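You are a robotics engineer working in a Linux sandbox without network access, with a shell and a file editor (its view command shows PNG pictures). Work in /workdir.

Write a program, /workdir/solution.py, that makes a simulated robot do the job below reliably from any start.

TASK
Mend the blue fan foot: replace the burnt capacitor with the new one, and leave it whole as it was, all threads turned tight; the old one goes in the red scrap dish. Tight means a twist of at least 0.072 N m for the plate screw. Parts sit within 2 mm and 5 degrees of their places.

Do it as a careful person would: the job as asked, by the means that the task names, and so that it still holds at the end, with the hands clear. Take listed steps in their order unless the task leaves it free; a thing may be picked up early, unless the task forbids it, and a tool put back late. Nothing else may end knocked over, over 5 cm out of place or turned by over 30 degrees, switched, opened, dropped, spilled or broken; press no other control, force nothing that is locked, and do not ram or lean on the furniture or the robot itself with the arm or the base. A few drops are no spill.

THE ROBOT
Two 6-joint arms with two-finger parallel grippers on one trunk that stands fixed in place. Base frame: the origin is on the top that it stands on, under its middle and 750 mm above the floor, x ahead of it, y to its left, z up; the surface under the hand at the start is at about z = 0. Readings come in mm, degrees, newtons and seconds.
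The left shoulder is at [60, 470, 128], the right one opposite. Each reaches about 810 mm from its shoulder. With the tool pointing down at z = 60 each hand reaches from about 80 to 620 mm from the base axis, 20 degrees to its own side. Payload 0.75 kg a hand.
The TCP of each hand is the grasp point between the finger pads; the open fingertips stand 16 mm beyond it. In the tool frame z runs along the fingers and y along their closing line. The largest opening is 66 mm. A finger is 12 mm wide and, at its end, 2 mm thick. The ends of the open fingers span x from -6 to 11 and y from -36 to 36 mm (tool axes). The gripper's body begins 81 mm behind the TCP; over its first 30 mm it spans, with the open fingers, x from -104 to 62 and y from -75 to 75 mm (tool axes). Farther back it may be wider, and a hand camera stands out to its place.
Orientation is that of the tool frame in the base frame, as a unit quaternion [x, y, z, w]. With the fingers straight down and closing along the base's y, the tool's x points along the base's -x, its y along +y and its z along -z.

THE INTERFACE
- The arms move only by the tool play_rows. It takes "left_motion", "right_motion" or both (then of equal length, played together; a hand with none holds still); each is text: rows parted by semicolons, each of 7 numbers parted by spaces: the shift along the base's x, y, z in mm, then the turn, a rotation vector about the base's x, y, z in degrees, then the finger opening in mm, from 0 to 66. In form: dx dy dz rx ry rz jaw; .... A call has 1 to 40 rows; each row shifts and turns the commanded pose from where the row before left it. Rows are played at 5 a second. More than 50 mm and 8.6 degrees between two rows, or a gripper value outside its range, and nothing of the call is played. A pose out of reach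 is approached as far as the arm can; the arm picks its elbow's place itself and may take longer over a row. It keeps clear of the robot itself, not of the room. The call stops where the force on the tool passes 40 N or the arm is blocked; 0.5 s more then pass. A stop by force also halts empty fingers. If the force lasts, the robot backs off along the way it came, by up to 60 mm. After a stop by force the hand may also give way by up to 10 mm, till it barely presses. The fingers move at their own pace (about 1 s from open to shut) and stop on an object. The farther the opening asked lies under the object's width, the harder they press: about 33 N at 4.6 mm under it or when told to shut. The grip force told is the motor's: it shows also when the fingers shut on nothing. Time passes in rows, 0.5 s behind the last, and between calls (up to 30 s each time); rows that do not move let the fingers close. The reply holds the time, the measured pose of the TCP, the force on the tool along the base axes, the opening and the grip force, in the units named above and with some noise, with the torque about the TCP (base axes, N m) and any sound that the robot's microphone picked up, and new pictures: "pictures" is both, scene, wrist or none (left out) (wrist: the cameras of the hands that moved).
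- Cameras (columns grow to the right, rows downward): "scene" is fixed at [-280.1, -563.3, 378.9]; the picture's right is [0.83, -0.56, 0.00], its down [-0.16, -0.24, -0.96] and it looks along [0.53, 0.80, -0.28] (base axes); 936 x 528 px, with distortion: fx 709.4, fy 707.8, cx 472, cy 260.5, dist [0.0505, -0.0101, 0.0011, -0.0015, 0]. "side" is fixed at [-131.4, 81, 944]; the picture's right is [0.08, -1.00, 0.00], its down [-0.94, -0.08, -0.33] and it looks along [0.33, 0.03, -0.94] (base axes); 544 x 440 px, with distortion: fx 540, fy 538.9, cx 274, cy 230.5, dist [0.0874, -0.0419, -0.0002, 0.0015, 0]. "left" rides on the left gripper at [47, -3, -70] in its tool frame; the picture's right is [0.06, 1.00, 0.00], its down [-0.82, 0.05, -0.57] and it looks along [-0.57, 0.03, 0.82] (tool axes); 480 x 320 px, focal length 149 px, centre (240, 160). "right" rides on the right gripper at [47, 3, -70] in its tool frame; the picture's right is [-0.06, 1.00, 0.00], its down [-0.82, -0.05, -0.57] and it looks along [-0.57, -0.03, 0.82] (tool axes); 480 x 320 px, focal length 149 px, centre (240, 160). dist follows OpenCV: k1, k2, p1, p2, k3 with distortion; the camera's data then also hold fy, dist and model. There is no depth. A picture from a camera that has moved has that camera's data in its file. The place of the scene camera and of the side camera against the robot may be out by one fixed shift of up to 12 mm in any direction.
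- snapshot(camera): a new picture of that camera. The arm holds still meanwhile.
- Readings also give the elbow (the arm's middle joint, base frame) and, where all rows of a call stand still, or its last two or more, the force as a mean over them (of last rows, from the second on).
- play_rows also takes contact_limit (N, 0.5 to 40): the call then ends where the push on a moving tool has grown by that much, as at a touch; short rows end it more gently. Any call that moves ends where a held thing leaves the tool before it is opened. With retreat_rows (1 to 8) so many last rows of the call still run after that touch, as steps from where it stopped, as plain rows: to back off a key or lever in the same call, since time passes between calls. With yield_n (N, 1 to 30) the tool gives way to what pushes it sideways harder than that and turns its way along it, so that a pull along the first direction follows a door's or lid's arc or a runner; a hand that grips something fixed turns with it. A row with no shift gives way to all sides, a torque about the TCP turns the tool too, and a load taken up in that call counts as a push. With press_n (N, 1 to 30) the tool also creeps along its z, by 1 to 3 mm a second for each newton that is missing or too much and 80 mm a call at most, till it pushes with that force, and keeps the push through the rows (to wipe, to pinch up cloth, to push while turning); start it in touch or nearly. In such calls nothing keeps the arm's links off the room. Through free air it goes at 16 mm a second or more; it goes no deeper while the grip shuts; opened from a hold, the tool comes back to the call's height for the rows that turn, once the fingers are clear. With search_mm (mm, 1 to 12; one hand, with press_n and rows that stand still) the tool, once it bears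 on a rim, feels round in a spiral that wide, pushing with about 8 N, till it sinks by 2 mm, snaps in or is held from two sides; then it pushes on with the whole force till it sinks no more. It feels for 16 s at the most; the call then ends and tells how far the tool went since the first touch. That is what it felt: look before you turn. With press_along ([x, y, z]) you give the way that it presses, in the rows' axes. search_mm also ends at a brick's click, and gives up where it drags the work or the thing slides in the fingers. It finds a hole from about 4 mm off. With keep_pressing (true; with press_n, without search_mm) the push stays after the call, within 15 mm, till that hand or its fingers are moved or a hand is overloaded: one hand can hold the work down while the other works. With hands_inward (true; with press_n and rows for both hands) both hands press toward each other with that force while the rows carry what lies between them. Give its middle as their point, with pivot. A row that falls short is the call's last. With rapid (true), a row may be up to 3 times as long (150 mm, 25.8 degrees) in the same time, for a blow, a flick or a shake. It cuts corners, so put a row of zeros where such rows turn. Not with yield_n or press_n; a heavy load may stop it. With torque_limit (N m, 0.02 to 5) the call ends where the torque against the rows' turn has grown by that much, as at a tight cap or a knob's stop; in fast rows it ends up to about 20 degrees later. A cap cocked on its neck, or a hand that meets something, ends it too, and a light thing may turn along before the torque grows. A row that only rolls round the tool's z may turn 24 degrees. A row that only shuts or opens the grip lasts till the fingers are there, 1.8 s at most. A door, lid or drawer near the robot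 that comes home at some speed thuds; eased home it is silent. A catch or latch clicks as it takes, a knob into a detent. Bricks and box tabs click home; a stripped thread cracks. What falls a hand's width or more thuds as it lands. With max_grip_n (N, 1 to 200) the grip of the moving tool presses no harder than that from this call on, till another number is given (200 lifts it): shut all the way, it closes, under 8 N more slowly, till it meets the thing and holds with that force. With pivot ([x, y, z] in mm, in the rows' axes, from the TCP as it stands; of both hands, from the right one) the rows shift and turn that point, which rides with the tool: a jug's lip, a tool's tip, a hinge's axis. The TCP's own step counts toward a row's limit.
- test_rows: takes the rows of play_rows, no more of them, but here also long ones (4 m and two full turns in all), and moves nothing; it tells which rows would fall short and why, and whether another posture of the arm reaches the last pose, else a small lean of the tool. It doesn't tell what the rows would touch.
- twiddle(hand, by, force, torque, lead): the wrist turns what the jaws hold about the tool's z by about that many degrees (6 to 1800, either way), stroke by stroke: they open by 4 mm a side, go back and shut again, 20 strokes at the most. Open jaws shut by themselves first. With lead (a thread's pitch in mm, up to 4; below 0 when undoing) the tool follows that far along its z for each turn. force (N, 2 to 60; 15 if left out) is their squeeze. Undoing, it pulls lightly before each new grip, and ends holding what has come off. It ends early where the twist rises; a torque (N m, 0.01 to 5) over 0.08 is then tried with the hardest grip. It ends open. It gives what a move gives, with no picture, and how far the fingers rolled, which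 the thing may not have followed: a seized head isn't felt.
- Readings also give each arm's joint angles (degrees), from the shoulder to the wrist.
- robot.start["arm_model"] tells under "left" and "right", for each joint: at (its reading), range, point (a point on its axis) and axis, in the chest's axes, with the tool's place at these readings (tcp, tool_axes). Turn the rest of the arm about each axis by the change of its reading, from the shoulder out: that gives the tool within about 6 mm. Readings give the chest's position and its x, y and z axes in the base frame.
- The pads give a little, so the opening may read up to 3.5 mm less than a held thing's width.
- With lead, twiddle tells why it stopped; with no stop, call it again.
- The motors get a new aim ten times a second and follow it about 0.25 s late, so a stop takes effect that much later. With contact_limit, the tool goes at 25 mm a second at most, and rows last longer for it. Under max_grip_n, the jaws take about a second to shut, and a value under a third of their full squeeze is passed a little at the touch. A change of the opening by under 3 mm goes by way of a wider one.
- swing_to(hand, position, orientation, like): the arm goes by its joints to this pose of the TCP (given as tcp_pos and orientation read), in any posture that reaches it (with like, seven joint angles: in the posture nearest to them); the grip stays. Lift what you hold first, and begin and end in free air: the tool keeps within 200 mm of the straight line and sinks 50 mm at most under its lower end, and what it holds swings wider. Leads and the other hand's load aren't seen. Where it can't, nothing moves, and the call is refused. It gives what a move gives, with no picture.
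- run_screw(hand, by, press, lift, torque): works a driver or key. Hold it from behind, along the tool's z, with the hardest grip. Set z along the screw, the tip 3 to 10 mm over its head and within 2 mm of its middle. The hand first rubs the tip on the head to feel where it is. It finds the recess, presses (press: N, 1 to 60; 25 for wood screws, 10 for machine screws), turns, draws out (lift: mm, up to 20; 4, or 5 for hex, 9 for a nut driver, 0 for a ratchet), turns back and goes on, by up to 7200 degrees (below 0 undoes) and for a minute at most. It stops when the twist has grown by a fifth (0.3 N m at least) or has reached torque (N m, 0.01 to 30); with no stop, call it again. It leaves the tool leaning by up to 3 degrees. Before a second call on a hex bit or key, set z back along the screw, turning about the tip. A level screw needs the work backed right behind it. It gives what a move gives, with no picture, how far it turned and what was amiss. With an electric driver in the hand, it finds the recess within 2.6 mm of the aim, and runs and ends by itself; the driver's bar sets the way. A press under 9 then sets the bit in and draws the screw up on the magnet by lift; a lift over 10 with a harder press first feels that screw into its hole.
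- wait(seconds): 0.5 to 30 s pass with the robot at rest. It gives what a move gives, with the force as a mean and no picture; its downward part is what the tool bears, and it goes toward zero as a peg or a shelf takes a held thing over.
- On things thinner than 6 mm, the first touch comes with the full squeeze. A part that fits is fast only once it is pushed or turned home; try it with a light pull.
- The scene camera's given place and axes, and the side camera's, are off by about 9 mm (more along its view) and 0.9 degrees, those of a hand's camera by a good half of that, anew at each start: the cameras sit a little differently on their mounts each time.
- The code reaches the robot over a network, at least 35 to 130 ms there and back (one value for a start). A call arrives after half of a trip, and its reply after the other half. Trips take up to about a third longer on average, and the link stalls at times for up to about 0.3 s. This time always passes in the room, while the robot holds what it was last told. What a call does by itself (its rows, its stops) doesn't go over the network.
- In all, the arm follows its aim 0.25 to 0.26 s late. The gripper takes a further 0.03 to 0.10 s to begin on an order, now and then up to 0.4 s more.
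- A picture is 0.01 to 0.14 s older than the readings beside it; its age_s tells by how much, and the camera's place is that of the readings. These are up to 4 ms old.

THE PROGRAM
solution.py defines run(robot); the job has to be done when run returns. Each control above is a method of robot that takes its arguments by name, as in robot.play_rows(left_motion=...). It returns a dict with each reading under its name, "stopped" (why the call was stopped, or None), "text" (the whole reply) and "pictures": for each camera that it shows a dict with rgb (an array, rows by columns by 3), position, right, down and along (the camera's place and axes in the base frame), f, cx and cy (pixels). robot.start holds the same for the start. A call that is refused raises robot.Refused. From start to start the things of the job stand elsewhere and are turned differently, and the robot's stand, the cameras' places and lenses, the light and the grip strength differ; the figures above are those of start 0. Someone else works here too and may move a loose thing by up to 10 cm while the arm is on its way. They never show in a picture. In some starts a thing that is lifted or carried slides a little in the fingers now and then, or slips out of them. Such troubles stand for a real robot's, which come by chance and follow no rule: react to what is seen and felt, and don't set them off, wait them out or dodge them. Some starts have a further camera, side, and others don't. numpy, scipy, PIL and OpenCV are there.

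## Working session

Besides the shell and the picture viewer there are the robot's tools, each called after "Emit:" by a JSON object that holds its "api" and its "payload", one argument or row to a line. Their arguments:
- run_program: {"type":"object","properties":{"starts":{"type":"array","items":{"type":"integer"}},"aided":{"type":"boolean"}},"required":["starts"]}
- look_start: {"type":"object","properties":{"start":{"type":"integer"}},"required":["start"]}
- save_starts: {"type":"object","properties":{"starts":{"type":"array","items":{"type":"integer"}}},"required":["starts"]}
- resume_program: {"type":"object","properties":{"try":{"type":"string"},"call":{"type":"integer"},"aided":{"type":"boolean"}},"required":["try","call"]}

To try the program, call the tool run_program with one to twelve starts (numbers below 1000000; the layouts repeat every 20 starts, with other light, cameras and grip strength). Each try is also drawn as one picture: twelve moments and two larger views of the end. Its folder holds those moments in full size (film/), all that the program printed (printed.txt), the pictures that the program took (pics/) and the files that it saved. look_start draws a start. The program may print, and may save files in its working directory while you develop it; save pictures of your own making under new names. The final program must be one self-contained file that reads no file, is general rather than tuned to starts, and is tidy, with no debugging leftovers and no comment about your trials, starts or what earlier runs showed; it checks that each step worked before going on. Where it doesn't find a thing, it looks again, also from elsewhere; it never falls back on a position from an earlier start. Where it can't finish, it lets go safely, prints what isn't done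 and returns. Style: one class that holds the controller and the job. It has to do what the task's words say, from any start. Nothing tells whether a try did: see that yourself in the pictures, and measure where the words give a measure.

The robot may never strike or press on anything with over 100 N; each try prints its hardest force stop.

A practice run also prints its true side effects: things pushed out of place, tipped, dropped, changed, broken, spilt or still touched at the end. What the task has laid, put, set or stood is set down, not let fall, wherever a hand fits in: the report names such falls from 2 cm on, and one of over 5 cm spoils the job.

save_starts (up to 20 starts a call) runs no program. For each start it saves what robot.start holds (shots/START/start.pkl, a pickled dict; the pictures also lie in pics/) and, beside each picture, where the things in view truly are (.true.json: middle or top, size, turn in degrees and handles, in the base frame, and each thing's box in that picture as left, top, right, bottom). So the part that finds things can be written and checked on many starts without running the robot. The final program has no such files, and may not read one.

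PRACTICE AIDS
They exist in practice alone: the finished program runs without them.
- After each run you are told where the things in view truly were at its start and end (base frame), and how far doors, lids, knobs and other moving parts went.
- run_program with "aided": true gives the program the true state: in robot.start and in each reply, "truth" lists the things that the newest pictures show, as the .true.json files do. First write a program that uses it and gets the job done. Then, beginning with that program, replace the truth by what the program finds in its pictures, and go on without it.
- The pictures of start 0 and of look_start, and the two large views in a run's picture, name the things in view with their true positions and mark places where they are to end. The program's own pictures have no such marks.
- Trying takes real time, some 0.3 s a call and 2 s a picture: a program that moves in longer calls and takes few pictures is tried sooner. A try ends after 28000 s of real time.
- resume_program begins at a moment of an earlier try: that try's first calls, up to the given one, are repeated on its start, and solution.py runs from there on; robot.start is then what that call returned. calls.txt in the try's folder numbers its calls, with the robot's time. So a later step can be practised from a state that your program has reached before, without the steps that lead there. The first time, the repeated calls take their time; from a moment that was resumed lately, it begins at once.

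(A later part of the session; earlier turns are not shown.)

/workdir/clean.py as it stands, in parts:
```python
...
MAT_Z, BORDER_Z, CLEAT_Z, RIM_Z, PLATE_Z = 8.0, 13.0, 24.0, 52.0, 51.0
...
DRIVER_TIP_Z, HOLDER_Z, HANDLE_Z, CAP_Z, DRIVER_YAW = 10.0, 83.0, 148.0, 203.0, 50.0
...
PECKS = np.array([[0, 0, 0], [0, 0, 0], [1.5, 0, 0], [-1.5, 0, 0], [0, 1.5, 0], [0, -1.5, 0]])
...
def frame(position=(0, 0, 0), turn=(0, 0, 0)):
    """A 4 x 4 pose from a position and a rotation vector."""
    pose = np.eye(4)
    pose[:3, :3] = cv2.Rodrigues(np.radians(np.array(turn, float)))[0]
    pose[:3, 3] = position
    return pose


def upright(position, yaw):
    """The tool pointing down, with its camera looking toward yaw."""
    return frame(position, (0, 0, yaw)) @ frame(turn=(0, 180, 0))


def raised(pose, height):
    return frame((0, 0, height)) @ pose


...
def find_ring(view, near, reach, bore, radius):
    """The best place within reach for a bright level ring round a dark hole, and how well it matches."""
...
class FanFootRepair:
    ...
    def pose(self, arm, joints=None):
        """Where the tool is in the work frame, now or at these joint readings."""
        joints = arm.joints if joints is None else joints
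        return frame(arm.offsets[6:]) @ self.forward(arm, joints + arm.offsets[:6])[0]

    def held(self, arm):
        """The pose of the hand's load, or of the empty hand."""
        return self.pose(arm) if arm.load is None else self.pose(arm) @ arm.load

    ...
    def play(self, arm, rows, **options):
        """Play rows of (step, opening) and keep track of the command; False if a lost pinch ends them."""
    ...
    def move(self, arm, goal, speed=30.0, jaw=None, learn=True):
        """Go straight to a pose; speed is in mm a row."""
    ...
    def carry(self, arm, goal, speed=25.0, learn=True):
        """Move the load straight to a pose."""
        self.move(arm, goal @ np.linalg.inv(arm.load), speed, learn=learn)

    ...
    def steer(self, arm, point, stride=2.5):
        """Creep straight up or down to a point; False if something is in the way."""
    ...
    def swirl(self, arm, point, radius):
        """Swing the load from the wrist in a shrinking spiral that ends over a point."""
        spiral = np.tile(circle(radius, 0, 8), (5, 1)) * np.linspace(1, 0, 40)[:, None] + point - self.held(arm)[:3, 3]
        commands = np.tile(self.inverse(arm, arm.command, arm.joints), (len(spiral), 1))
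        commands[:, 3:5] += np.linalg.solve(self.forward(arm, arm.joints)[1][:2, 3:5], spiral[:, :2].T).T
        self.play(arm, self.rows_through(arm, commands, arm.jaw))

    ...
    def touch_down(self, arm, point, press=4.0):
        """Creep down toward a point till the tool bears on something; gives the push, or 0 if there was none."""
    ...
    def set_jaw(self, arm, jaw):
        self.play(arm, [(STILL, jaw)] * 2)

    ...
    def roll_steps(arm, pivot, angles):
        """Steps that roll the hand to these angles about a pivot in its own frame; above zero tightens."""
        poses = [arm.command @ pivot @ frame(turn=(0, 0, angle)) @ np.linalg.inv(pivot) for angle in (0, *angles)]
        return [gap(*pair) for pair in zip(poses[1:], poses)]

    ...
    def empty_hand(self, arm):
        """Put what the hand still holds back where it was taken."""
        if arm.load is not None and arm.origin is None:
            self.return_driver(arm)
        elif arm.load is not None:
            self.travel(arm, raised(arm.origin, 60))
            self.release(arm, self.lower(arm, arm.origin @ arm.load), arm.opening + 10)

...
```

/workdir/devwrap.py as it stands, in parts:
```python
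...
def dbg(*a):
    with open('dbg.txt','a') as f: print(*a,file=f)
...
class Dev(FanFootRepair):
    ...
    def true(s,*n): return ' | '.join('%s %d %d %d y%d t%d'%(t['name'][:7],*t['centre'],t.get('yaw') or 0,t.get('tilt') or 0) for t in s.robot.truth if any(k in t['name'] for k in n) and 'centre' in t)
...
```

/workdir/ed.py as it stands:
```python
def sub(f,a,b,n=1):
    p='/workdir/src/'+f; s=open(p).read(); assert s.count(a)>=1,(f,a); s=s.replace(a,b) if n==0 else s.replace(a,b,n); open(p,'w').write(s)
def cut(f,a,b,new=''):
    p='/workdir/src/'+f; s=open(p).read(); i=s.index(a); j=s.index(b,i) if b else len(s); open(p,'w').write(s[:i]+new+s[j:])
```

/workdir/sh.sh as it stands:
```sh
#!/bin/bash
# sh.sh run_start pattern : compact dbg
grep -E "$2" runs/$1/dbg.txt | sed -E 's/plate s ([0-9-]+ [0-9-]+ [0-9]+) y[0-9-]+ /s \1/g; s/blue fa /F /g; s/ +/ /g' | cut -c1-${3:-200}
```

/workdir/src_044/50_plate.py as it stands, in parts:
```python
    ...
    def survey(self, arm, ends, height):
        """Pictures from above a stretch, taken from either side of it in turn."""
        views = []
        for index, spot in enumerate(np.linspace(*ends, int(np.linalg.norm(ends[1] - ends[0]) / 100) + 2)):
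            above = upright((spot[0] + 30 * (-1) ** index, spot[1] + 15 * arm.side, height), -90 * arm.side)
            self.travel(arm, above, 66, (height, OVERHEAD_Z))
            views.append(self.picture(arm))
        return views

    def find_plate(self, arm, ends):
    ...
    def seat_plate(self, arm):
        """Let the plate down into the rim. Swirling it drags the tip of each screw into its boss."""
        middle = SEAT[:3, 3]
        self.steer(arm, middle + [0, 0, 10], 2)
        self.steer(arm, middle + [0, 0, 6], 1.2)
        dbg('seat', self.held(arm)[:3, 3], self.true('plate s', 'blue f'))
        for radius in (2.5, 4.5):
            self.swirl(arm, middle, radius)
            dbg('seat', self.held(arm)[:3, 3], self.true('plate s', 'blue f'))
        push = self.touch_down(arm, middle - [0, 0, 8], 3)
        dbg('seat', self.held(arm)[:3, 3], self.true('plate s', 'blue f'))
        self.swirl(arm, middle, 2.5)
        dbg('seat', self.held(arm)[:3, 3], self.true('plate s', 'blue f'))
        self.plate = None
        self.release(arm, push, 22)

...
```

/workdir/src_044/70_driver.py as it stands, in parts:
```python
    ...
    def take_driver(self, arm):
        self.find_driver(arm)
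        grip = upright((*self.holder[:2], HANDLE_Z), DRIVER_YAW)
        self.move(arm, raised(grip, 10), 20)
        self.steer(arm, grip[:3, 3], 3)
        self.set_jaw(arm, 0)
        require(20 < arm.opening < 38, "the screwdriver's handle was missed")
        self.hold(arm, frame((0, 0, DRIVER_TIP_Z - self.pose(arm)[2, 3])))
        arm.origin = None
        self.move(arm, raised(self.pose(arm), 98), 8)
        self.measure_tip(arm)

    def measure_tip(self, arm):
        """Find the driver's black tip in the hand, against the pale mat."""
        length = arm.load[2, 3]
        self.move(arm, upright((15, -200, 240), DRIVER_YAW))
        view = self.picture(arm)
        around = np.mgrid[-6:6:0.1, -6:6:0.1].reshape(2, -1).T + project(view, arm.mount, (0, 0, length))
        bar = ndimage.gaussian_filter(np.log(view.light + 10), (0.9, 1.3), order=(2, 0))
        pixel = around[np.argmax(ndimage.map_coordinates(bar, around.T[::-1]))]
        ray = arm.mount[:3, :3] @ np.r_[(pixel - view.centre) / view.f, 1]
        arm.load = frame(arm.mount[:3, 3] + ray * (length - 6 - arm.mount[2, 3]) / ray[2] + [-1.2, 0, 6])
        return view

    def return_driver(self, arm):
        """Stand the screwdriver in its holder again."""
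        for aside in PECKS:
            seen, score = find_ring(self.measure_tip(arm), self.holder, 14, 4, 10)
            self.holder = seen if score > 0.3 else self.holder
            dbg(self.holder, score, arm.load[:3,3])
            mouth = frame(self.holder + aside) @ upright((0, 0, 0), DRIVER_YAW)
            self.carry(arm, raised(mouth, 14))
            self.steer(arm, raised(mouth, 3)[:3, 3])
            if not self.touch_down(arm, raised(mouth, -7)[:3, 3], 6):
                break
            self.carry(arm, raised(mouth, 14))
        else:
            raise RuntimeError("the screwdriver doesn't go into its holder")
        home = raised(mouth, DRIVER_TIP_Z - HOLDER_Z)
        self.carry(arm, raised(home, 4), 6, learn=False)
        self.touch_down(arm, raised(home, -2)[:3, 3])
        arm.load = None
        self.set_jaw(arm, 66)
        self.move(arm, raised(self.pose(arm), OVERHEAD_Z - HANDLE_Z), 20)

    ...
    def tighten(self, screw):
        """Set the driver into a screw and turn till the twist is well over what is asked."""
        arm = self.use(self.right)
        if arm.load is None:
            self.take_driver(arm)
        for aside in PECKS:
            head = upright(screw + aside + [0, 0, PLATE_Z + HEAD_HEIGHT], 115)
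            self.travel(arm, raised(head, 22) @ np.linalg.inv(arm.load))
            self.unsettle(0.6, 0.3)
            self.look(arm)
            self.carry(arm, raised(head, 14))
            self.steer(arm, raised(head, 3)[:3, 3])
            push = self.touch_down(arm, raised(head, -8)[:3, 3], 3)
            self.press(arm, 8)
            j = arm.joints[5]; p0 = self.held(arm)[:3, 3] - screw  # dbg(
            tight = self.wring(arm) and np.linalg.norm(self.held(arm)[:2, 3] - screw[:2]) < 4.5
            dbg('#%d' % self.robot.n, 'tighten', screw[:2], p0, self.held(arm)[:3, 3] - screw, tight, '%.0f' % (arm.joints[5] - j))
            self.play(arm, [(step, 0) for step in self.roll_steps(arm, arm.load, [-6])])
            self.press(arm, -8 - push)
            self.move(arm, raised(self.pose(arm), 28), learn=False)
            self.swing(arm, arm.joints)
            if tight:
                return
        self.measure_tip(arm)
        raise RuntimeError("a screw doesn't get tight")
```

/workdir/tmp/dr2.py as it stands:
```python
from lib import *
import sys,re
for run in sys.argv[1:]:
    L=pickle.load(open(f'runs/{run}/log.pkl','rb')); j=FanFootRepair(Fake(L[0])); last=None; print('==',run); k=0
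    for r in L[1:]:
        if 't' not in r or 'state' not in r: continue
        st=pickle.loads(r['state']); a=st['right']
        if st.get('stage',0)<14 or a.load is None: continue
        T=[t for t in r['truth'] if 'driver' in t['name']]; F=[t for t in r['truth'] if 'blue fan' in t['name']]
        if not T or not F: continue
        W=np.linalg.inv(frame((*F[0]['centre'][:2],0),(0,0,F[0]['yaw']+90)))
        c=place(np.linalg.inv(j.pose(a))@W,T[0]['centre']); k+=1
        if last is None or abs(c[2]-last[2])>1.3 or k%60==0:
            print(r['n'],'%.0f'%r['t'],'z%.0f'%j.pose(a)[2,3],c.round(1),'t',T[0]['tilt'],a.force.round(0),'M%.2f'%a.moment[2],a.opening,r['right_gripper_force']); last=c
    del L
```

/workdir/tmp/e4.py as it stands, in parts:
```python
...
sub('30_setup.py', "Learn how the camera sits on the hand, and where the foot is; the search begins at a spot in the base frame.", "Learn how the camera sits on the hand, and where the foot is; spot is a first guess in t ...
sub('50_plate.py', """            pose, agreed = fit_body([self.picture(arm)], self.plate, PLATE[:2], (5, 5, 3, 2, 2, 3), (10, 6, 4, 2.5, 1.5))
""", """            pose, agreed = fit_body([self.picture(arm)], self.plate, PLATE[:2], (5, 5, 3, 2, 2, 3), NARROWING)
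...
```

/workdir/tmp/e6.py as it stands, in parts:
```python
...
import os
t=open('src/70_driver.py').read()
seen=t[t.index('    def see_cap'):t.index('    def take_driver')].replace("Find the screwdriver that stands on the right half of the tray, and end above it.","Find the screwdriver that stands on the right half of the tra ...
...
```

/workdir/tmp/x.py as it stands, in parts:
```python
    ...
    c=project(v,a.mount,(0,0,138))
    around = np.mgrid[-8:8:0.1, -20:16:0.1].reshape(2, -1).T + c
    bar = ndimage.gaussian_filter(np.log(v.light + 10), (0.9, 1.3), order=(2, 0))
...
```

```bash
cd /workdir; ./py tmp/dr2.py 044_start386 044_start403 | tail -60; ./sh.sh 044_start386 "tighten|^\[" 120; ./sh.sh 044_start403 "tighten|^\[" 120; cat lib.py
```

```text
== 044_start386
599 1400 z148 [ 2.70  2.10 35.60] t 88 [-0.00  0.00  5.00] M-0.01 27.6 30.8
661 1465 z196 [ 1.80  2.60 35.10] t 87 [1.00 6.00 0.00] M-0.03 27.6 31.0
722 1526 z190 [ 1.60  2.30 35.10] t 87 [1.00 1.00 2.00] M0.01 27.2 31.5
783 1585 z189 [ 1.50  2.60 35.40] t 87 [ 0.00 -3.00 -1.00] M0.03 27.2 30.8
844 1644 z187 [ 1.00  4.00 35.30] t 86 [-3.00  2.00  2.00] M0.02 27.2 30.9
875 1678 z199 [ 3.20  3.80 33.90] t 84 [1.00 4.00 1.00] M0.00 27.2 31.9
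905 1704 z187 [ 4.40  2.60 34.60] t 85 [ 2.00 -0.00  9.00] M0.10 27.2 31.2
966 1764 z187 [ 4.60  3.90 34.60] t 85 [-0.00 -4.00  5.00] M0.05 27.2 31.0
988 1789 z214 [ 4.50  4.00 32.50] t 86 [-0.00 -0.00 -0.00] M0.00 26.4 30.5
1029 1825 z185 [ 2.70  3.60 32.40] t 87 [ 0.00 -0.00  4.00] M0.19 26.4 31.4
1090 1890 z212 [ 1.70  3.60 32.50] t 86 [ 0.00 -0.00 -1.00] M0.00 26.4 30.8
1152 1952 z194 [ 3.60  3.40 31.90] t 85 [2.00 6.00 1.00] M-0.02 26.4 31.5
1213 2012 z195 [ 4.20  3.00 32.20] t 85 [2.00 6.00 1.00] M-0.06 26.4 30.9
1274 2075 z188 [ 3.50  2.40 30.90] t 85 [2.00 4.00 0.00] M0.05 26.4 31.3
1335 2133 z188 [ 3.00  3.20 31.90] t 86 [ 0.00 -0.00  4.00] M0.07 26.0 30.9
1396 2198 z149 [ 1.70  3.40 32.20] t 87 [ 4.00 -0.00  1.00] M0.01 26.0 30.6
== 044_start403
476 1138 z148 [ 1.90  3.40 35.50] t 88 [0.00 0.00 5.00] M-0.05 27.6 28.1
480 1148 z210 [ 1.20  2.90 33.00] t 86 [-2.00 -4.00 -2.00] M0.01 26.8 28.3
538 1206 z189 [ 1.00  3.40 32.50] t 87 [ 0.00 -3.00  5.00] M0.04 26.5 27.9
560 1225 z212 [ 1.20  3.40 31.20] t 87 [0.00 4.00 1.00] M-0.02 26.0 28.0
599 1265 z185 [ 0.80  3.70 30.70] t 87 [-2.00 -3.00 -0.00] M0.05 26.0 28.1
660 1325 z184 [ 0.80  2.80 30.20] t 87 [ 1.00 -1.00  1.00] M0.07 25.7 28.1
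721 1385 z183 [ 0.70  5.50 30.90] t 85 [-1.00 -4.00  7.00] M0.09 25.0 27.8
782 1446 z183 [ 1.60  4.30 30.90] t 85 [-1.00 -3.00  4.00] M0.04 25.0 27.4
843 1507 z183 [ 2.10  4.10 30.80] t 84 [-1.00 -2.00  7.00] M0.08 24.7 27.7
904 1568 z183 [ 2.00  4.10 30.70] t 85 [-0.00 -1.00  5.00] M0.04 24.7 27.7
965 1628 z183 [ 1.90  3.50 30.80] t 85 [-2.00 -0.00  4.00] M0.02 24.7 28.0
1026 1689 z183 [ 1.50  3.90 30.60] t 85 [-1.00 -1.00  5.00] M0.09 24.7 27.8
1090 1762 z215 [ 2.50  5.90 30.30] t 85 [1.00 2.00 1.00] M-0.03 24.4 27.5
#651 tighten [ 55.00 -55.00] [ 1.46 -0.81 54.17] [-2.71 0.71 51.14] True 160
#655 DONE 14 tighten 1455.0 bottom 185 -45 55 y-90 t0 | new cap 185 -45 32 y91 t0 | s 129 9 48t0 | s 239 10 47t0 | s 130
#703 tighten [-55.00 55.00] [ 0.71 -0.83 52.51] [-2.51 0.94 51.10] False 180
#755 tighten [-55.00 55.00] [-0.42 -0.52 53.31] [-1.65 -0.19 50.99] False 179
#809 tighten [-55.00 55.00] [ 1.41 0.04 51.66] [-2.02 -0.11 51.74] False 180
#865 tighten [-55.00 55.00] [-4.52 0.58 49.53] [-3.71 -3.99 49.21] False 179
#921 tighten [-55.00 55.00] [ 0.71 2.29 49.14] [-2.07 -2.17 48.75] False 180
#977 tighten [-55.00 55.00] [-0.26 -1.36 48.71] [-3.10 -4.88 48.77] False 179
#983 FAIL 15 tighten:1310 RuntimeError: a screw doesn't get tight
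#1029 tighten [-55.00 55.00] [ 1.79 -0.49 48.90] [-2.66 -3.59 47.78] True 79
#1033 DONE 15 tighten 1830.1 bottom 185 -45 55 y-90 t0 | new cap 185 -45 32 y90 t0 | s 129 10 47t0 | s 239 11 47t0 | s 1
#1085 tighten [55.00 55.00] [-0.61 -0.91 51.38] [-3.57 0.58 48.14] False 178
#1140 tighten [55.00 55.00] [ 0.40 0.29 51.03] [-6.96 4.12 46.70] False 178
#1200 tighten [55.00 55.00] [ 1.86 0.43 50.52] [-2.35 -2.30 47.61] False 179
#1257 tighten [55.00 55.00] [-1.03 0.45 50.37] [-7.38 0.13 46.47] False 178
#1311 tighten [55.00 55.00] [ 0.43 1.32 49.09] [-0.95 -3.48 47.35] True 98
#1315 DONE 16 tighten 2111.1 bottom 186 -44 54 y-91 t0 | new cap 186 -44 32 y90 t0 | s 131 11 47t0 | s 241 11 47t0 | s 1
#1359 tighten [-55.00 -55.00] [-0.52 -0.81 50.47] [-1.44 -2.45 47.34] True 113
#1363 DONE 17 tighten 2156.8 bottom 186 -44 54 y-91 t0 | new cap 186 -44 32 y90 t0 | s 131 11 47t0 | s 241 11 47t0 | s 1
[ 75.33 -204.74 83.00] 0.576332151889801 [ 3.35 0.39 137.63]
#513 tighten [ 55.00 -55.00] [ 1.38 0.40 49.27] [ 0.07 -3.08 48.36] True 40
#517 DONE 14 tighten 1184.2 bottom 184 -47 55 y-89 t0 | new cap 184 -46 32 y91 t0 | s 128 8 47t0 | s 238 10 47t0 | s 130
#557 tighten [-55.00 55.00] [-0.09 0.09 50.77] [-1.68 -1.48 48.45] True 109
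#561 DONE 15 tighten 1226.1 bottom 184 -46 55 y-89 t0 | new cap 184 -46 32 y91 t0 | s 128 8 47t0 | s 238 10 47t0 | s 130
#613 tighten [55.00 55.00] [-0.12 0.96 49.40] [-2.94 -0.22 47.30] False 179
#681 tighten [55.00 55.00] [ 0.27 -0.14 48.71] [-2.99 -1.16 46.91] True 155
#685 DONE 16 tighten 1346.6 bottom 184 -45 54 y-89 t0 | new cap 184 -45 32 y90 t0 | s 129 10 47t0 | s 239 11 47t0 | s 13
#739 tighten [-55.00 -55.00] [-0.99 -1.22 45.65] [-6.95 1.98 45.40] False 179
#797 tighten [-55.00 -55.00] [-0.95 -1.78 45.40] [-7.87 0.32 45.25] False 179
#855 tighten [-55.00 -55.00] [ 0.91 -1.53 45.19] [-3.68 0.56 44.85] False 179
#913 tighten [-55.00 -55.00] [-1.18 -0.84 45.32] [-7.41 -0.28 45.09] False 179
#970 tighten [-55.00 -55.00] [ 0.11 1.54 49.24] [-7.14 -0.14 45.01] False 179
#1028 tighten [-55.00 -55.00] [-0.07 -1.78 45.13] [-8.54 -1.92 44.83] False 179
#1034 FAIL 17 tighten:1310 RuntimeError: a screw doesn't get tight
#1068 tighten [-55.00 -55.00] [-1.32 1.21 47.05] [-0.48 1.17 45.77] True 39
#1072 DONE 17 tighten 1740.0 bottom 185 -45 54 y-89 t0 | new cap 186 -45 32 y91 t0 | s 130 9 47t0 | s 240 11 47t0 | s 13
[ 76.46 -205.29 83.00] 0.6504192352294922 [ 2.09 3.14 137.57]
import pickle,sys,numpy as np,glob,os
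sys.path.insert(0,'/workdir')
from core import *
np.set_printoptions(precision=2, suppress=True, linewidth=220, floatmode='fixed')
class Fake:
    def __init__(s,start): s.start=start
    def snapshot(s,camera): return s.rep
def views(run,hand=None,sel=None):
    """yield (n, job, arm, view, rec) for each hand picture of a run"""
    L=pickle.load(open(f'/workdir/runs/{run}/log.pkl','rb'))
    F=Fake(L[0]); j=FanFootRepair(F)
    for r in L[1:]:
        for nm in ('left','right'):
            if nm in r.get('pictures',{}) and hand in (None,nm) and 'state' in r and (sel is None or r['n'] in sel):
                j.__dict__.update(pickle.loads(r['state'])); F.rep=r; a=getattr(j,nm)
                v=j.picture(a); v.rgb=r['pictures'][nm]['rgb']
                yield r['n'],j,a,v,r
def crop(v,c,w,h,sc,pts=(),txt='',img=None):
    x0,y0=int(c[0])-w//2,int(c[1])-h//2
    im=v.rgb[...,::-1] if img is None else np.clip(img,0,255).astype(np.uint8)
    if im.ndim==2: im=np.dstack([im]*3)
    im=cv2.copyMakeBorder(im,300,300,300,300,0)[y0+300:y0+300+h,x0+300:x0+300+w]
    im=cv2.resize(im,None,fx=sc,fy=sc,interpolation=cv2.INTER_CUBIC)
    for k,P in enumerate(pts):
        for p in np.reshape(P,(-1,2)):
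            cv2.circle(im,tuple(np.int32(np.clip(((p-[x0,y0])+.5)*sc*16,-1e6,1e6))),18,[(0,255,0),(0,0,255),(255,255,0),(255,0,255)][k%4],-1,cv2.LINE_AA,4)
    cv2.putText(im,str(txt),(2,12),0,.42,(0,255,255))
    return im
def sheet(ims,cols,out='/workdir/tmp/m.png'):
    ims=list(ims)
    while len(ims)%cols: ims.append(0*ims[0])
    cv2.imwrite(out,np.vstack([np.hstack(ims[i:i+cols]) for i in range(0,len(ims),cols)]))

def plan(v,cam,c,half,res,z,img=None):
    """top view: image right = -y, up = +x"""
    x,y=np.mgrid[half:-half:-res,half:-half:-res]
    px=project(v,cam,np.stack([x+c[0],y+c[1],np.full(x.shape,float(z))],-1)).astype(np.float32)
    im=np.ascontiguousarray(v.rgb[...,::-1]) if img is None else np.clip(img,0,255).astype(np.uint8)
    im=cv2.remap(im,px[...,0],px[...,1],cv2.INTER_CUBIC)
    return im if im.ndim==3 else np.dstack([im]*3)
def mark(im,c,half,res,pts,col=(0,255,0)):
    for p in np.reshape(pts,(-1,np.shape(pts)[-1])):
        cv2.circle(im,(int((half-(p[1]-c[1]))/res*16),int((half-(p[0]-c[0]))/res*16)),14,col,-1,cv2.LINE_AA,4)
    return im
def circ(c,r,n=24):
    a=np.arange(n)*2*np.pi/n
    return np.array(c,float)+r*np.c_[np.cos(a),np.sin(a),0*a][:,:len(c)]
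def state(run,n):
    L=pickle.load(open(f'/workdir/runs/{run}/log.pkl','rb'))
    return SimpleNamespace(**pickle.loads([r for r in L if r.get('n')==n][0]['state']))
def trace(run,hand,n0,n1):
    L=pickle.load(open(f'/workdir/runs/{run}/log.pkl','rb')); j=FanFootRepair(Fake(L[0]))
    for r in L[1:]:
        if n0<=r['n']<=n1 and 't' in r and 'state' in r:
            yield r,j,pickle.loads(r['state'])[hand]
def sil(v,P,parts): return project(v,v.camera,place(P,silhouette(v,P,parts)[0]))
def pr(P): return np.r_[P[:3,3],Rotation.from_matrix(P[:3,:3]).as_euler('xyz',degrees=True)]
def tr(r,*n): return ' | '.join('%s %d %d %d y%d t%d'%(t['name'][:7],*t['centre'],t.get('yaw') or 0,t.get('tilt') or 0) for t in r.get('truth',[]) if any(k in t['name'] for k in n) and 'centre' in t)
def capset():
    A=pickle.load(open('/workdir/tmp/capset.pkl','rb'))
    for a in A:
        v=SimpleNamespace(**a['v'].__dict__); v.rgb=v.colour; v.colour=np.float32(v.colour); v.free=np.float32(v.free); v.light=v.colour@np.float32([.299,.587,.114])
        yield SimpleNamespace(**{**a,'v':v})
```

```bash
cd /workdir; cat tmp/seat.py; ./py tmp/seat.py 044 | cut -c1-220; ./py tmp/seat.py 043 | cut -c1-220; ./sh.sh 044_start385 "^seat|FAIL|level" 190 | head -40
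```

```text
from lib import *
import sys,re
for run in sorted(sum([glob.glob('runs/%s*'%a) for a in sys.argv[1:]],[])):
    L=pickle.load(open(f'{run}/log.pkl','rb')); j=FanFootRepair(Fake(L[0])); prev=None; out=[]
    def d(r):
        a=pickle.loads(r['state'])['left']
        S=[t for t in r['truth'] if t['name'].startswith('plate s')]; P=[t for t in r['truth'] if t['name'].startswith('bottom')][0]; F=[t for t in r['truth'] if t['name'].startswith('blue fan')][0]
        return '%.1f(%d;%d,%d) '%(j.held(a)[2,3],P['centre'][2]-4,*np.subtract(P['centre'],F['centre'])[:2])+''.join('%d'%(t['centre'][2]-52)+('*' if t['tilt']>6 else '') for t in S)
    for r in L[1:]:
        if 't' not in r or 'state' not in r: continue
        k=r['call'][1]
        if len(k.get('left_motion','').split(';'))==40 and not k.get('rapid'):
            st=pickle.loads(r['state'])
            if st['left'].load is not None and j.held(st['left'])[2,3]<62 and st['stage']==9:
                if len(out)==0: out.append(d(prev))
                out.append(d(r))
        prev=r
    print(run[5:],' > '.join(out)); del L
044_start384 57.2(58;0,1) 2233 > 53.1(54;-1,0) 0000 > 52.5(53;0,1) 0000 > 49.9(51;0,1) 0000
044_start385 55.3(56;0,2) 7*6*03* > 54.5(55;-1,0) 6*5*00 > 55.1(56;0,1) 8*7*00 > 49.8(51;1,1) 2*0*00
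044_start386 56.5(57;0,1) 2212 > 53.2(54;0,1) 0000 > 51.0(52;0,0) 0000 > 50.0(51;-1,0) 0000
044_start387 55.9(56;0,0) 2110 > 51.6(52;0,1) 0000 > 52.8(53;0,1) 0000 > 50.1(51;0,1) 0000
044_start388 56.7(57;0,1) 2121 > 54.1(55;0,1) 0000 > 54.1(54;0,1) 0000 > 49.9(51;0,0) 0000
044_start389 55.2(56;0,0) 000 > 52.9(53;0,1) 000 > 54.2(54;0,0) 000 > 50.1(51;1,0) 000
044_start390 56.9(57;1,1) 2222 > 53.4(54;0,1) 0000 > 53.2(54;0,1) 0000 > 49.9(51;0,0) 0000
044_start391 57.0(57;1,0) 33*23* > 56.7(57;0,0) 4300 > 56.3(56;1,-1) 3300 > 50.4(51;1,0) 0000
044_start394 57.0(57;0,1) 3221 > 54.8(55;0,1) 0000 > 54.8(55;0,0) 0000 > 50.1(51;1,1) 0000
044_start396 56.0(56;0,2) 1111 > 54.1(55;1,2) 0000 > 53.6(54;1,1) 0000 > 50.4(51;0,0) 0000
044_start399 57.3(58;0,1) 2232 > 53.9(54;0,1) 0000 > 53.5(54;0,1) 0000 > 50.0(51;0,1) 0000
044_start403 56.7(57;0,1) 2211 > 53.9(54;-1,1) 0000 > 53.6(54;0,1) 0000 > 49.9(51;0,0) 0000
043_start372 57.5(58;0,1) 3322 > 54.3(55;0,1) 0000 > 53.7(54;1,1) 0000 > 50.1(51;-1,0) 0000
043_start373 57.3(58;0,0) 223 > 54.6(55;-1,0) 000 > 53.9(54;-1,-1) 000 > 50.2(51;-1,0) 000
043_start374 57.4(58;0,0) 2222 > 52.8(53;0,1) 0000 > 52.0(52;0,1) 0000 > 50.4(51;0,-1) 0000
043_start375 56.7(57;0,1) 2222 > 52.7(53;0,1) 0000 > 51.4(52;0,1) 0000 > 50.1(51;-1,0) 0000
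043_start376 57.3(58;0,1) 322 > 55.7(56;1,1) 210 > 55.6(56;1,0) 100 > 51.4(52;0,1) 000
043_start377 56.8(57;-1,1) 2323* > 54.3(55;0,1) 0000 > 53.5(54;0,0) 0000 > 50.1(51;0,1) 0000
043_start378 56.2(57;0,1) 2211 > 54.8(55;0,0) 0000 > 53.9(54;0,1) 0000 > 50.4(51;0,1) 0000
043_start379 55.7(56;-1,1) 0011 > 52.8(53;0,1) 0000 > 52.3(52;0,1) 0000 > 49.9(51;-1,0) 0000
043_start380 57.0(57;0,1) 3211 > 53.9(54;-1,1) 0000 > 54.9(55;0,1) 0000 > 50.6(51;-1,0) 0000
043_start381 57.1(57;0,1) 2222 > 55.3(56;0,1) 0000 > 54.8(55;0,1) 0000 > 50.6(51;-1,0) 0000
043_start382 57.4(58;0,0) 2222 > 52.5(53;0,1) 0000 > 52.0(52;0,0) 0000 > 50.1(51;1,0) 0000
043_start383 
#57 level 64.49297959971534 None bottom 187 -44 55 y-89 t0
seat [-0.24 0.34 56.62] s 129 11 56t0 | s 239 14 56t0 | s 132 -99 55t0 | s 242 -96 55t0 | F 185 -41 30 y-88 t0
seat [-0.95 0.45 55.94] s 128 11 55t1 | s 237 16 55t1 | s 132 -99 54t0 | s 242 -95 54t0 | F 185 -41 30 y-88 t0
seat [-1.34 -0.05 56.10] s 126 12 55t0 | s 236 15 55t0 | s 131 -98 54t0 | s 241 -96 55t0 | F 185 -41 30 y-89 t0
seat [ 0.01 0.14 48.26] s 131 14 52t52 | s 241 14 53t52 | s 132 -99 52t0 | s 242 -96 52t0 | F 186 -42 30 y-88 t0
seat [ 1.32 0.32 48.19] s 132 14 53t55 | s 243 14 53t53 | s 132 -99 52t0 | s 242 -96 52t0 | F 186 -42 30 y-88 t0
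#314 FAIL 6 pinch_screw:879 < spin_screw:895 < take_plate_off:1012 RuntimeError: a screw's head can't be gripped
seat [ 0.05 0.87 55.33] s 139 25 59t75 | s 242 17 58t60 | s 132 -97 52t0 | s 242 -93 55t7 | F 185 -41 30 y-89 t0
seat [-1.38 0.05 54.47] s 138 24 58t75 | s 240 16 57t60 | s 132 -97 52t0 | s 242 -93 52t0 | F 185 -40 30 y-88 t0
seat [ 0.12 1.02 55.11] s 139 25 60t75 | s 242 17 59t60 | s 132 -97 52t0 | s 242 -93 52t0 | F 185 -40 30 y-88 t0
seat [-0.23 -0.71 49.83] s 139 23 54t76 | s 242 15 52t60 | s 132 -97 52t0 | s 242 -93 52t0 | F 185 -40 30 y-88 t0
seat [ 0.70 0.91 49.77] s 140 25 54t76 | s 243 16 52t60 | s 132 -97 52t0 | s 242 -93 52t0 | F 185 -40 30 y-88 t0
#507 level 64.38739787023485 64.49297959971534 bottom 186 -40 55 y-88 t0
#573 FAIL 10 pinch_screw:879 < spin_screw:895 RuntimeError: a screw's head can't be gripped
#642 FAIL 10 pinch_screw:879 < spin_screw:895 RuntimeError: a screw's head can't be gripped
#712 FAIL 10 pinch_screw:879 < spin_screw:895 RuntimeError: a screw's head can't be gripped
#782 FAIL 10 pinch_screw:879 < spin_screw:895 RuntimeError: a screw's head can't be gripped
#900 FAIL 10 pinch_screw:879 < spin_screw:895 RuntimeError: a screw's head can't be gripped
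```

```bash
cd /workdir; cat > tmp/e50.py <<'EOF'
from ed import *
cut('50_plate.py', "        self.steer(arm, middle + [0, 0, 6], 1.2)\n", "        push = self.touch_down(arm, middle - [0, 0, 8], 3)",
'''        for height, radius in ((6, 2.5), (4, 4.5), (2, 3)):
            if self.held(arm)[2, 3] > PLATE_Z + height + 0.6:
                self.steer(arm, middle + [0, 0, height], 1.2)
            self.swirl(arm, middle, radius)
            dbg('seat', self.held(arm)[:3, 3], self.true('plate s', 'blue f'))
''')
sub('70_driver.py', "np.mgrid[-6:6:0.1, -6:6:0.1]", "np.mgrid[-8:8:0.1, -20:16:0.1]")
sub('70_driver.py', "        pixel = around[", "        bar[ndimage.maximum_filter(view.red, 7) > 0.06] = 0\n        pixel = around[")
sub('70_driver.py', "        return view\n", "        dbg('#%d' % self.robot.n, 'tip', arm.load[:3, 3], arm.opening)\n        return view\n")
sub('70_driver.py', "        self.move(arm, raised(self.pose(arm), 98), 8)\n        self.measure_tip(arm)\n", "        self.move(arm, raised(self.pose(arm), 98), 8)\n")
cut('70_driver.py', "    def return_driver", "        arm.load = None\n        self.set_jaw(arm, 66)",
'''    def return_driver(self, arm):
        """Stand the screwdriver in its holder again, with the hand leaning so that the shaft is upright."""
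        for aside in PECKS:
            seen, score = find_ring(self.measure_tip(arm), self.holder, 14, 4, 10)
            self.holder, tip = seen if score > 0.3 else self.holder, arm.load[:3, 3]
            dbg(self.holder, score, arm.load[:3,3])
            arm.load, mouth = frame(tip, np.degrees(np.cross([0, 0, 1], tip / tip[2]))), self.holder + aside
            self.carry(arm, upright(mouth + [0, 0, 14], DRIVER_YAW))
            self.steer(arm, mouth + [0, 0, 3])
            if not self.touch_down(arm, mouth - [0, 0, 12], 6):
                self.steer(arm, np.r_[mouth[:2], DRIVER_TIP_Z + 4], 4)
            dbg('#%d' % self.robot.n, 'in', self.held(arm)[:3, 3], arm.force, self.true('driver'))
            if self.held(arm)[2, 3] < DRIVER_TIP_Z + 15:
                break
            self.carry(arm, upright(mouth + [0, 0, 14], DRIVER_YAW), 8, learn=False)
        else:
            raise RuntimeError("the screwdriver doesn't go into its holder")
        self.touch_down(arm, np.r_[mouth[:2], DRIVER_TIP_Z - 8])
''')
sub('70_driver.py', "        for aside in PECKS:\n            head = ", "        for aside in PECKS:\n            self.measure_tip(arm)\n            head = ")
sub('70_driver.py', "            self.play(arm, [(step, 0) for step in self.roll_steps(arm, arm.load, [-6])])\n",
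 "            arm.load[2, 3] += self.held(arm)[2, 3] - PLATE_Z  # The handle may have slid in the fingers.\n            self.play(arm, [(step, 0) for step in self.roll_steps(arm, arm.load, [-6])])\n")
sub('70_driver.py', "        self.measure_tip(arm)\n        raise RuntimeError(\"a screw doesn't get tight\")", "        self.return_driver(arm)\n        raise RuntimeError(\"a screw doesn't get tight\")")
EOF
PYTHONPATH=. python3 tmp/e50.py; cp e_plain.py e.py; ./mk.sh e.py; python3 chk.py clean.py; sed -n 20,120p src/70_driver.py; ls tmp/*.py | tr '\n' ' '
```

```text
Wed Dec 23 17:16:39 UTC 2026
no attr set() | once []
long []
                self.holder = np.r_[cap[:2], HOLDER_Z]
                return
        raise RuntimeError("the screwdriver isn't found")

    def take_driver(self, arm):
        self.find_driver(arm)
        grip = upright((*self.holder[:2], HANDLE_Z), DRIVER_YAW)
        self.move(arm, raised(grip, 10), 20)
        self.steer(arm, grip[:3, 3], 3)
        self.set_jaw(arm, 0)
        require(20 < arm.opening < 38, "the screwdriver's handle was missed")
        self.hold(arm, frame((0, 0, DRIVER_TIP_Z - self.pose(arm)[2, 3])))
        arm.origin = None
        self.move(arm, raised(self.pose(arm), 98), 8)

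    def measure_tip(self, arm):
        """Find the driver's black tip in the hand, against the pale mat."""
        length = arm.load[2, 3]
        self.move(arm, upright((15, -200, 240), DRIVER_YAW))
        view = self.picture(arm)
        around = np.mgrid[-8:8:0.1, -20:16:0.1].reshape(2, -1).T + project(view, arm.mount, (0, 0, length))
        bar = ndimage.gaussian_filter(np.log(view.light + 10), (0.9, 1.3), order=(2, 0))
        bar[ndimage.maximum_filter(view.red, 7) > 0.06] = 0
        pixel = around[np.argmax(ndimage.map_coordinates(bar, around.T[::-1]))]
        ray = arm.mount[:3, :3] @ np.r_[(pixel - view.centre) / view.f, 1]
        arm.load = frame(arm.mount[:3, 3] + ray * (length - 6 - arm.mount[2, 3]) / ray[2] + [-1.2, 0, 6])
        dbg('#%d' % self.robot.n, 'tip', arm.load[:3, 3], arm.opening)
        return view

    def return_driver(self, arm):
        """Stand the screwdriver in its holder again, with the hand leaning so that the shaft is upright."""
        for aside in PECKS:
            seen, score = find_ring(self.measure_tip(arm), self.holder, 14, 4, 10)
            self.holder, tip = seen if score > 0.3 else self.holder, arm.load[:3, 3]
            dbg(self.holder, score, arm.load[:3,3])
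            arm.load, mouth = frame(tip, np.degrees(np.cross([0, 0, 1], tip / tip[2]))), self.holder + aside
            self.carry(arm, upright(mouth + [0, 0, 14], DRIVER_YAW))
            self.steer(arm, mouth + [0, 0, 3])
            if not self.touch_down(arm, mouth - [0, 0, 12], 6):
                self.steer(arm, np.r_[mouth[:2], DRIVER_TIP_Z + 4], 4)
            dbg('#%d' % self.robot.n, 'in', self.held(arm)[:3, 3], arm.force, self.true('driver'))
            if self.held(arm)[2, 3] < DRIVER_TIP_Z + 15:
                break
            self.carry(arm, upright(mouth + [0, 0, 14], DRIVER_YAW), 8, learn=False)
        else:
            raise RuntimeError("the screwdriver doesn't go into its holder")
        self.touch_down(arm, np.r_[mouth[:2], DRIVER_TIP_Z - 8])
        arm.load = None
        self.set_jaw(arm, 66)
        self.move(arm, raised(self.pose(arm), OVERHEAD_Z - HANDLE_Z), 20)

    def wring(self, arm):
        """Turn the driver on in short steps; True once the screw bears the twist over many readings."""
        for step in self.roll_steps(arm, arm.load, range(5, 181, 5)):
            twists = []
            while not twists or np.mean(twists) > TWIST - 0.007 * (6 - len(twists)):
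                if len(twists) == 6:
                    return True
                self.play(arm, [(STILL if twists else step, 0)])
                twists.append(-arm.moment @ arm.command[:3, 2])
        return False

    def tighten(self, screw):
        """Set the driver into a screw and turn till the twist is well over what is asked."""
        arm = self.use(self.right)
        if arm.load is None:
            self.take_driver(arm)
        for aside in PECKS:
            self.measure_tip(arm)
            head = upright(screw + aside + [0, 0, PLATE_Z + HEAD_HEIGHT], 115)
            self.travel(arm, raised(head, 22) @ np.linalg.inv(arm.load))
            self.unsettle(0.6, 0.3)
            self.look(arm)
            self.carry(arm, raised(head, 14))
            self.steer(arm, raised(head, 3)[:3, 3])
            push = self.touch_down(arm, raised(head, -8)[:3, 3], 3)
            self.press(arm, 8)
            j = arm.joints[5]; p0 = self.held(arm)[:3, 3] - screw  # dbg(
            tight = self.wring(arm) and np.linalg.norm(self.held(arm)[:2, 3] - screw[:2]) < 4.5
            dbg('#%d' % self.robot.n, 'tighten', screw[:2], p0, self.held(arm)[:3, 3] - screw, tight, '%.0f' % (arm.joints[5] - j))
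            arm.load[2, 3] += self.held(arm)[2, 3] - PLATE_Z  # The handle may have slid in the fingers.
            self.play(arm, [(step, 0) for step in self.roll_steps(arm, arm.load, [-6])])
            self.press(arm, -8 - push)
            self.move(arm, raised(self.pose(arm), 28), learn=False)
            self.swing(arm, arm.joints)
            if tight:
                return
        self.return_driver(arm)
        raise RuntimeError("a screw doesn't get tight")

tmp/a.py tmp/a1.py tmp/a2.py tmp/a3.py tmp/a4.py tmp/a5.py tmp/a6.py tmp/b.py tmp/b1.py tmp/b2.py tmp/b3.py tmp/blk.py tmp/c.py tmp/capset.py tmp/d.py tmp/dr.py tmp/dr2.py tmp/e1.py tmp/e19.py tmp/e2.py tmp/e3.py tmp/e4.py tmp/e5.py tmp/e50.py tmp/e51.py tmp/e6.py tmp/fin.py tmp/fing.py tmp/fp.py tmp/fp2.py tmp/held.py tmp/lift.py tmp/lift2.py tmp/rel.py tmp/sag.py tmp/scr.py tmp/seat.py tmp/strokes.py tmp/sz.py tmp/tab.py tmp/tilt.py tmp/tq.py tmp/tq2.py tmp/tq3.py tmp/und.py tmp/wr.py tmp/wr2.py tmp/wr3.py tmp/x.py 
```

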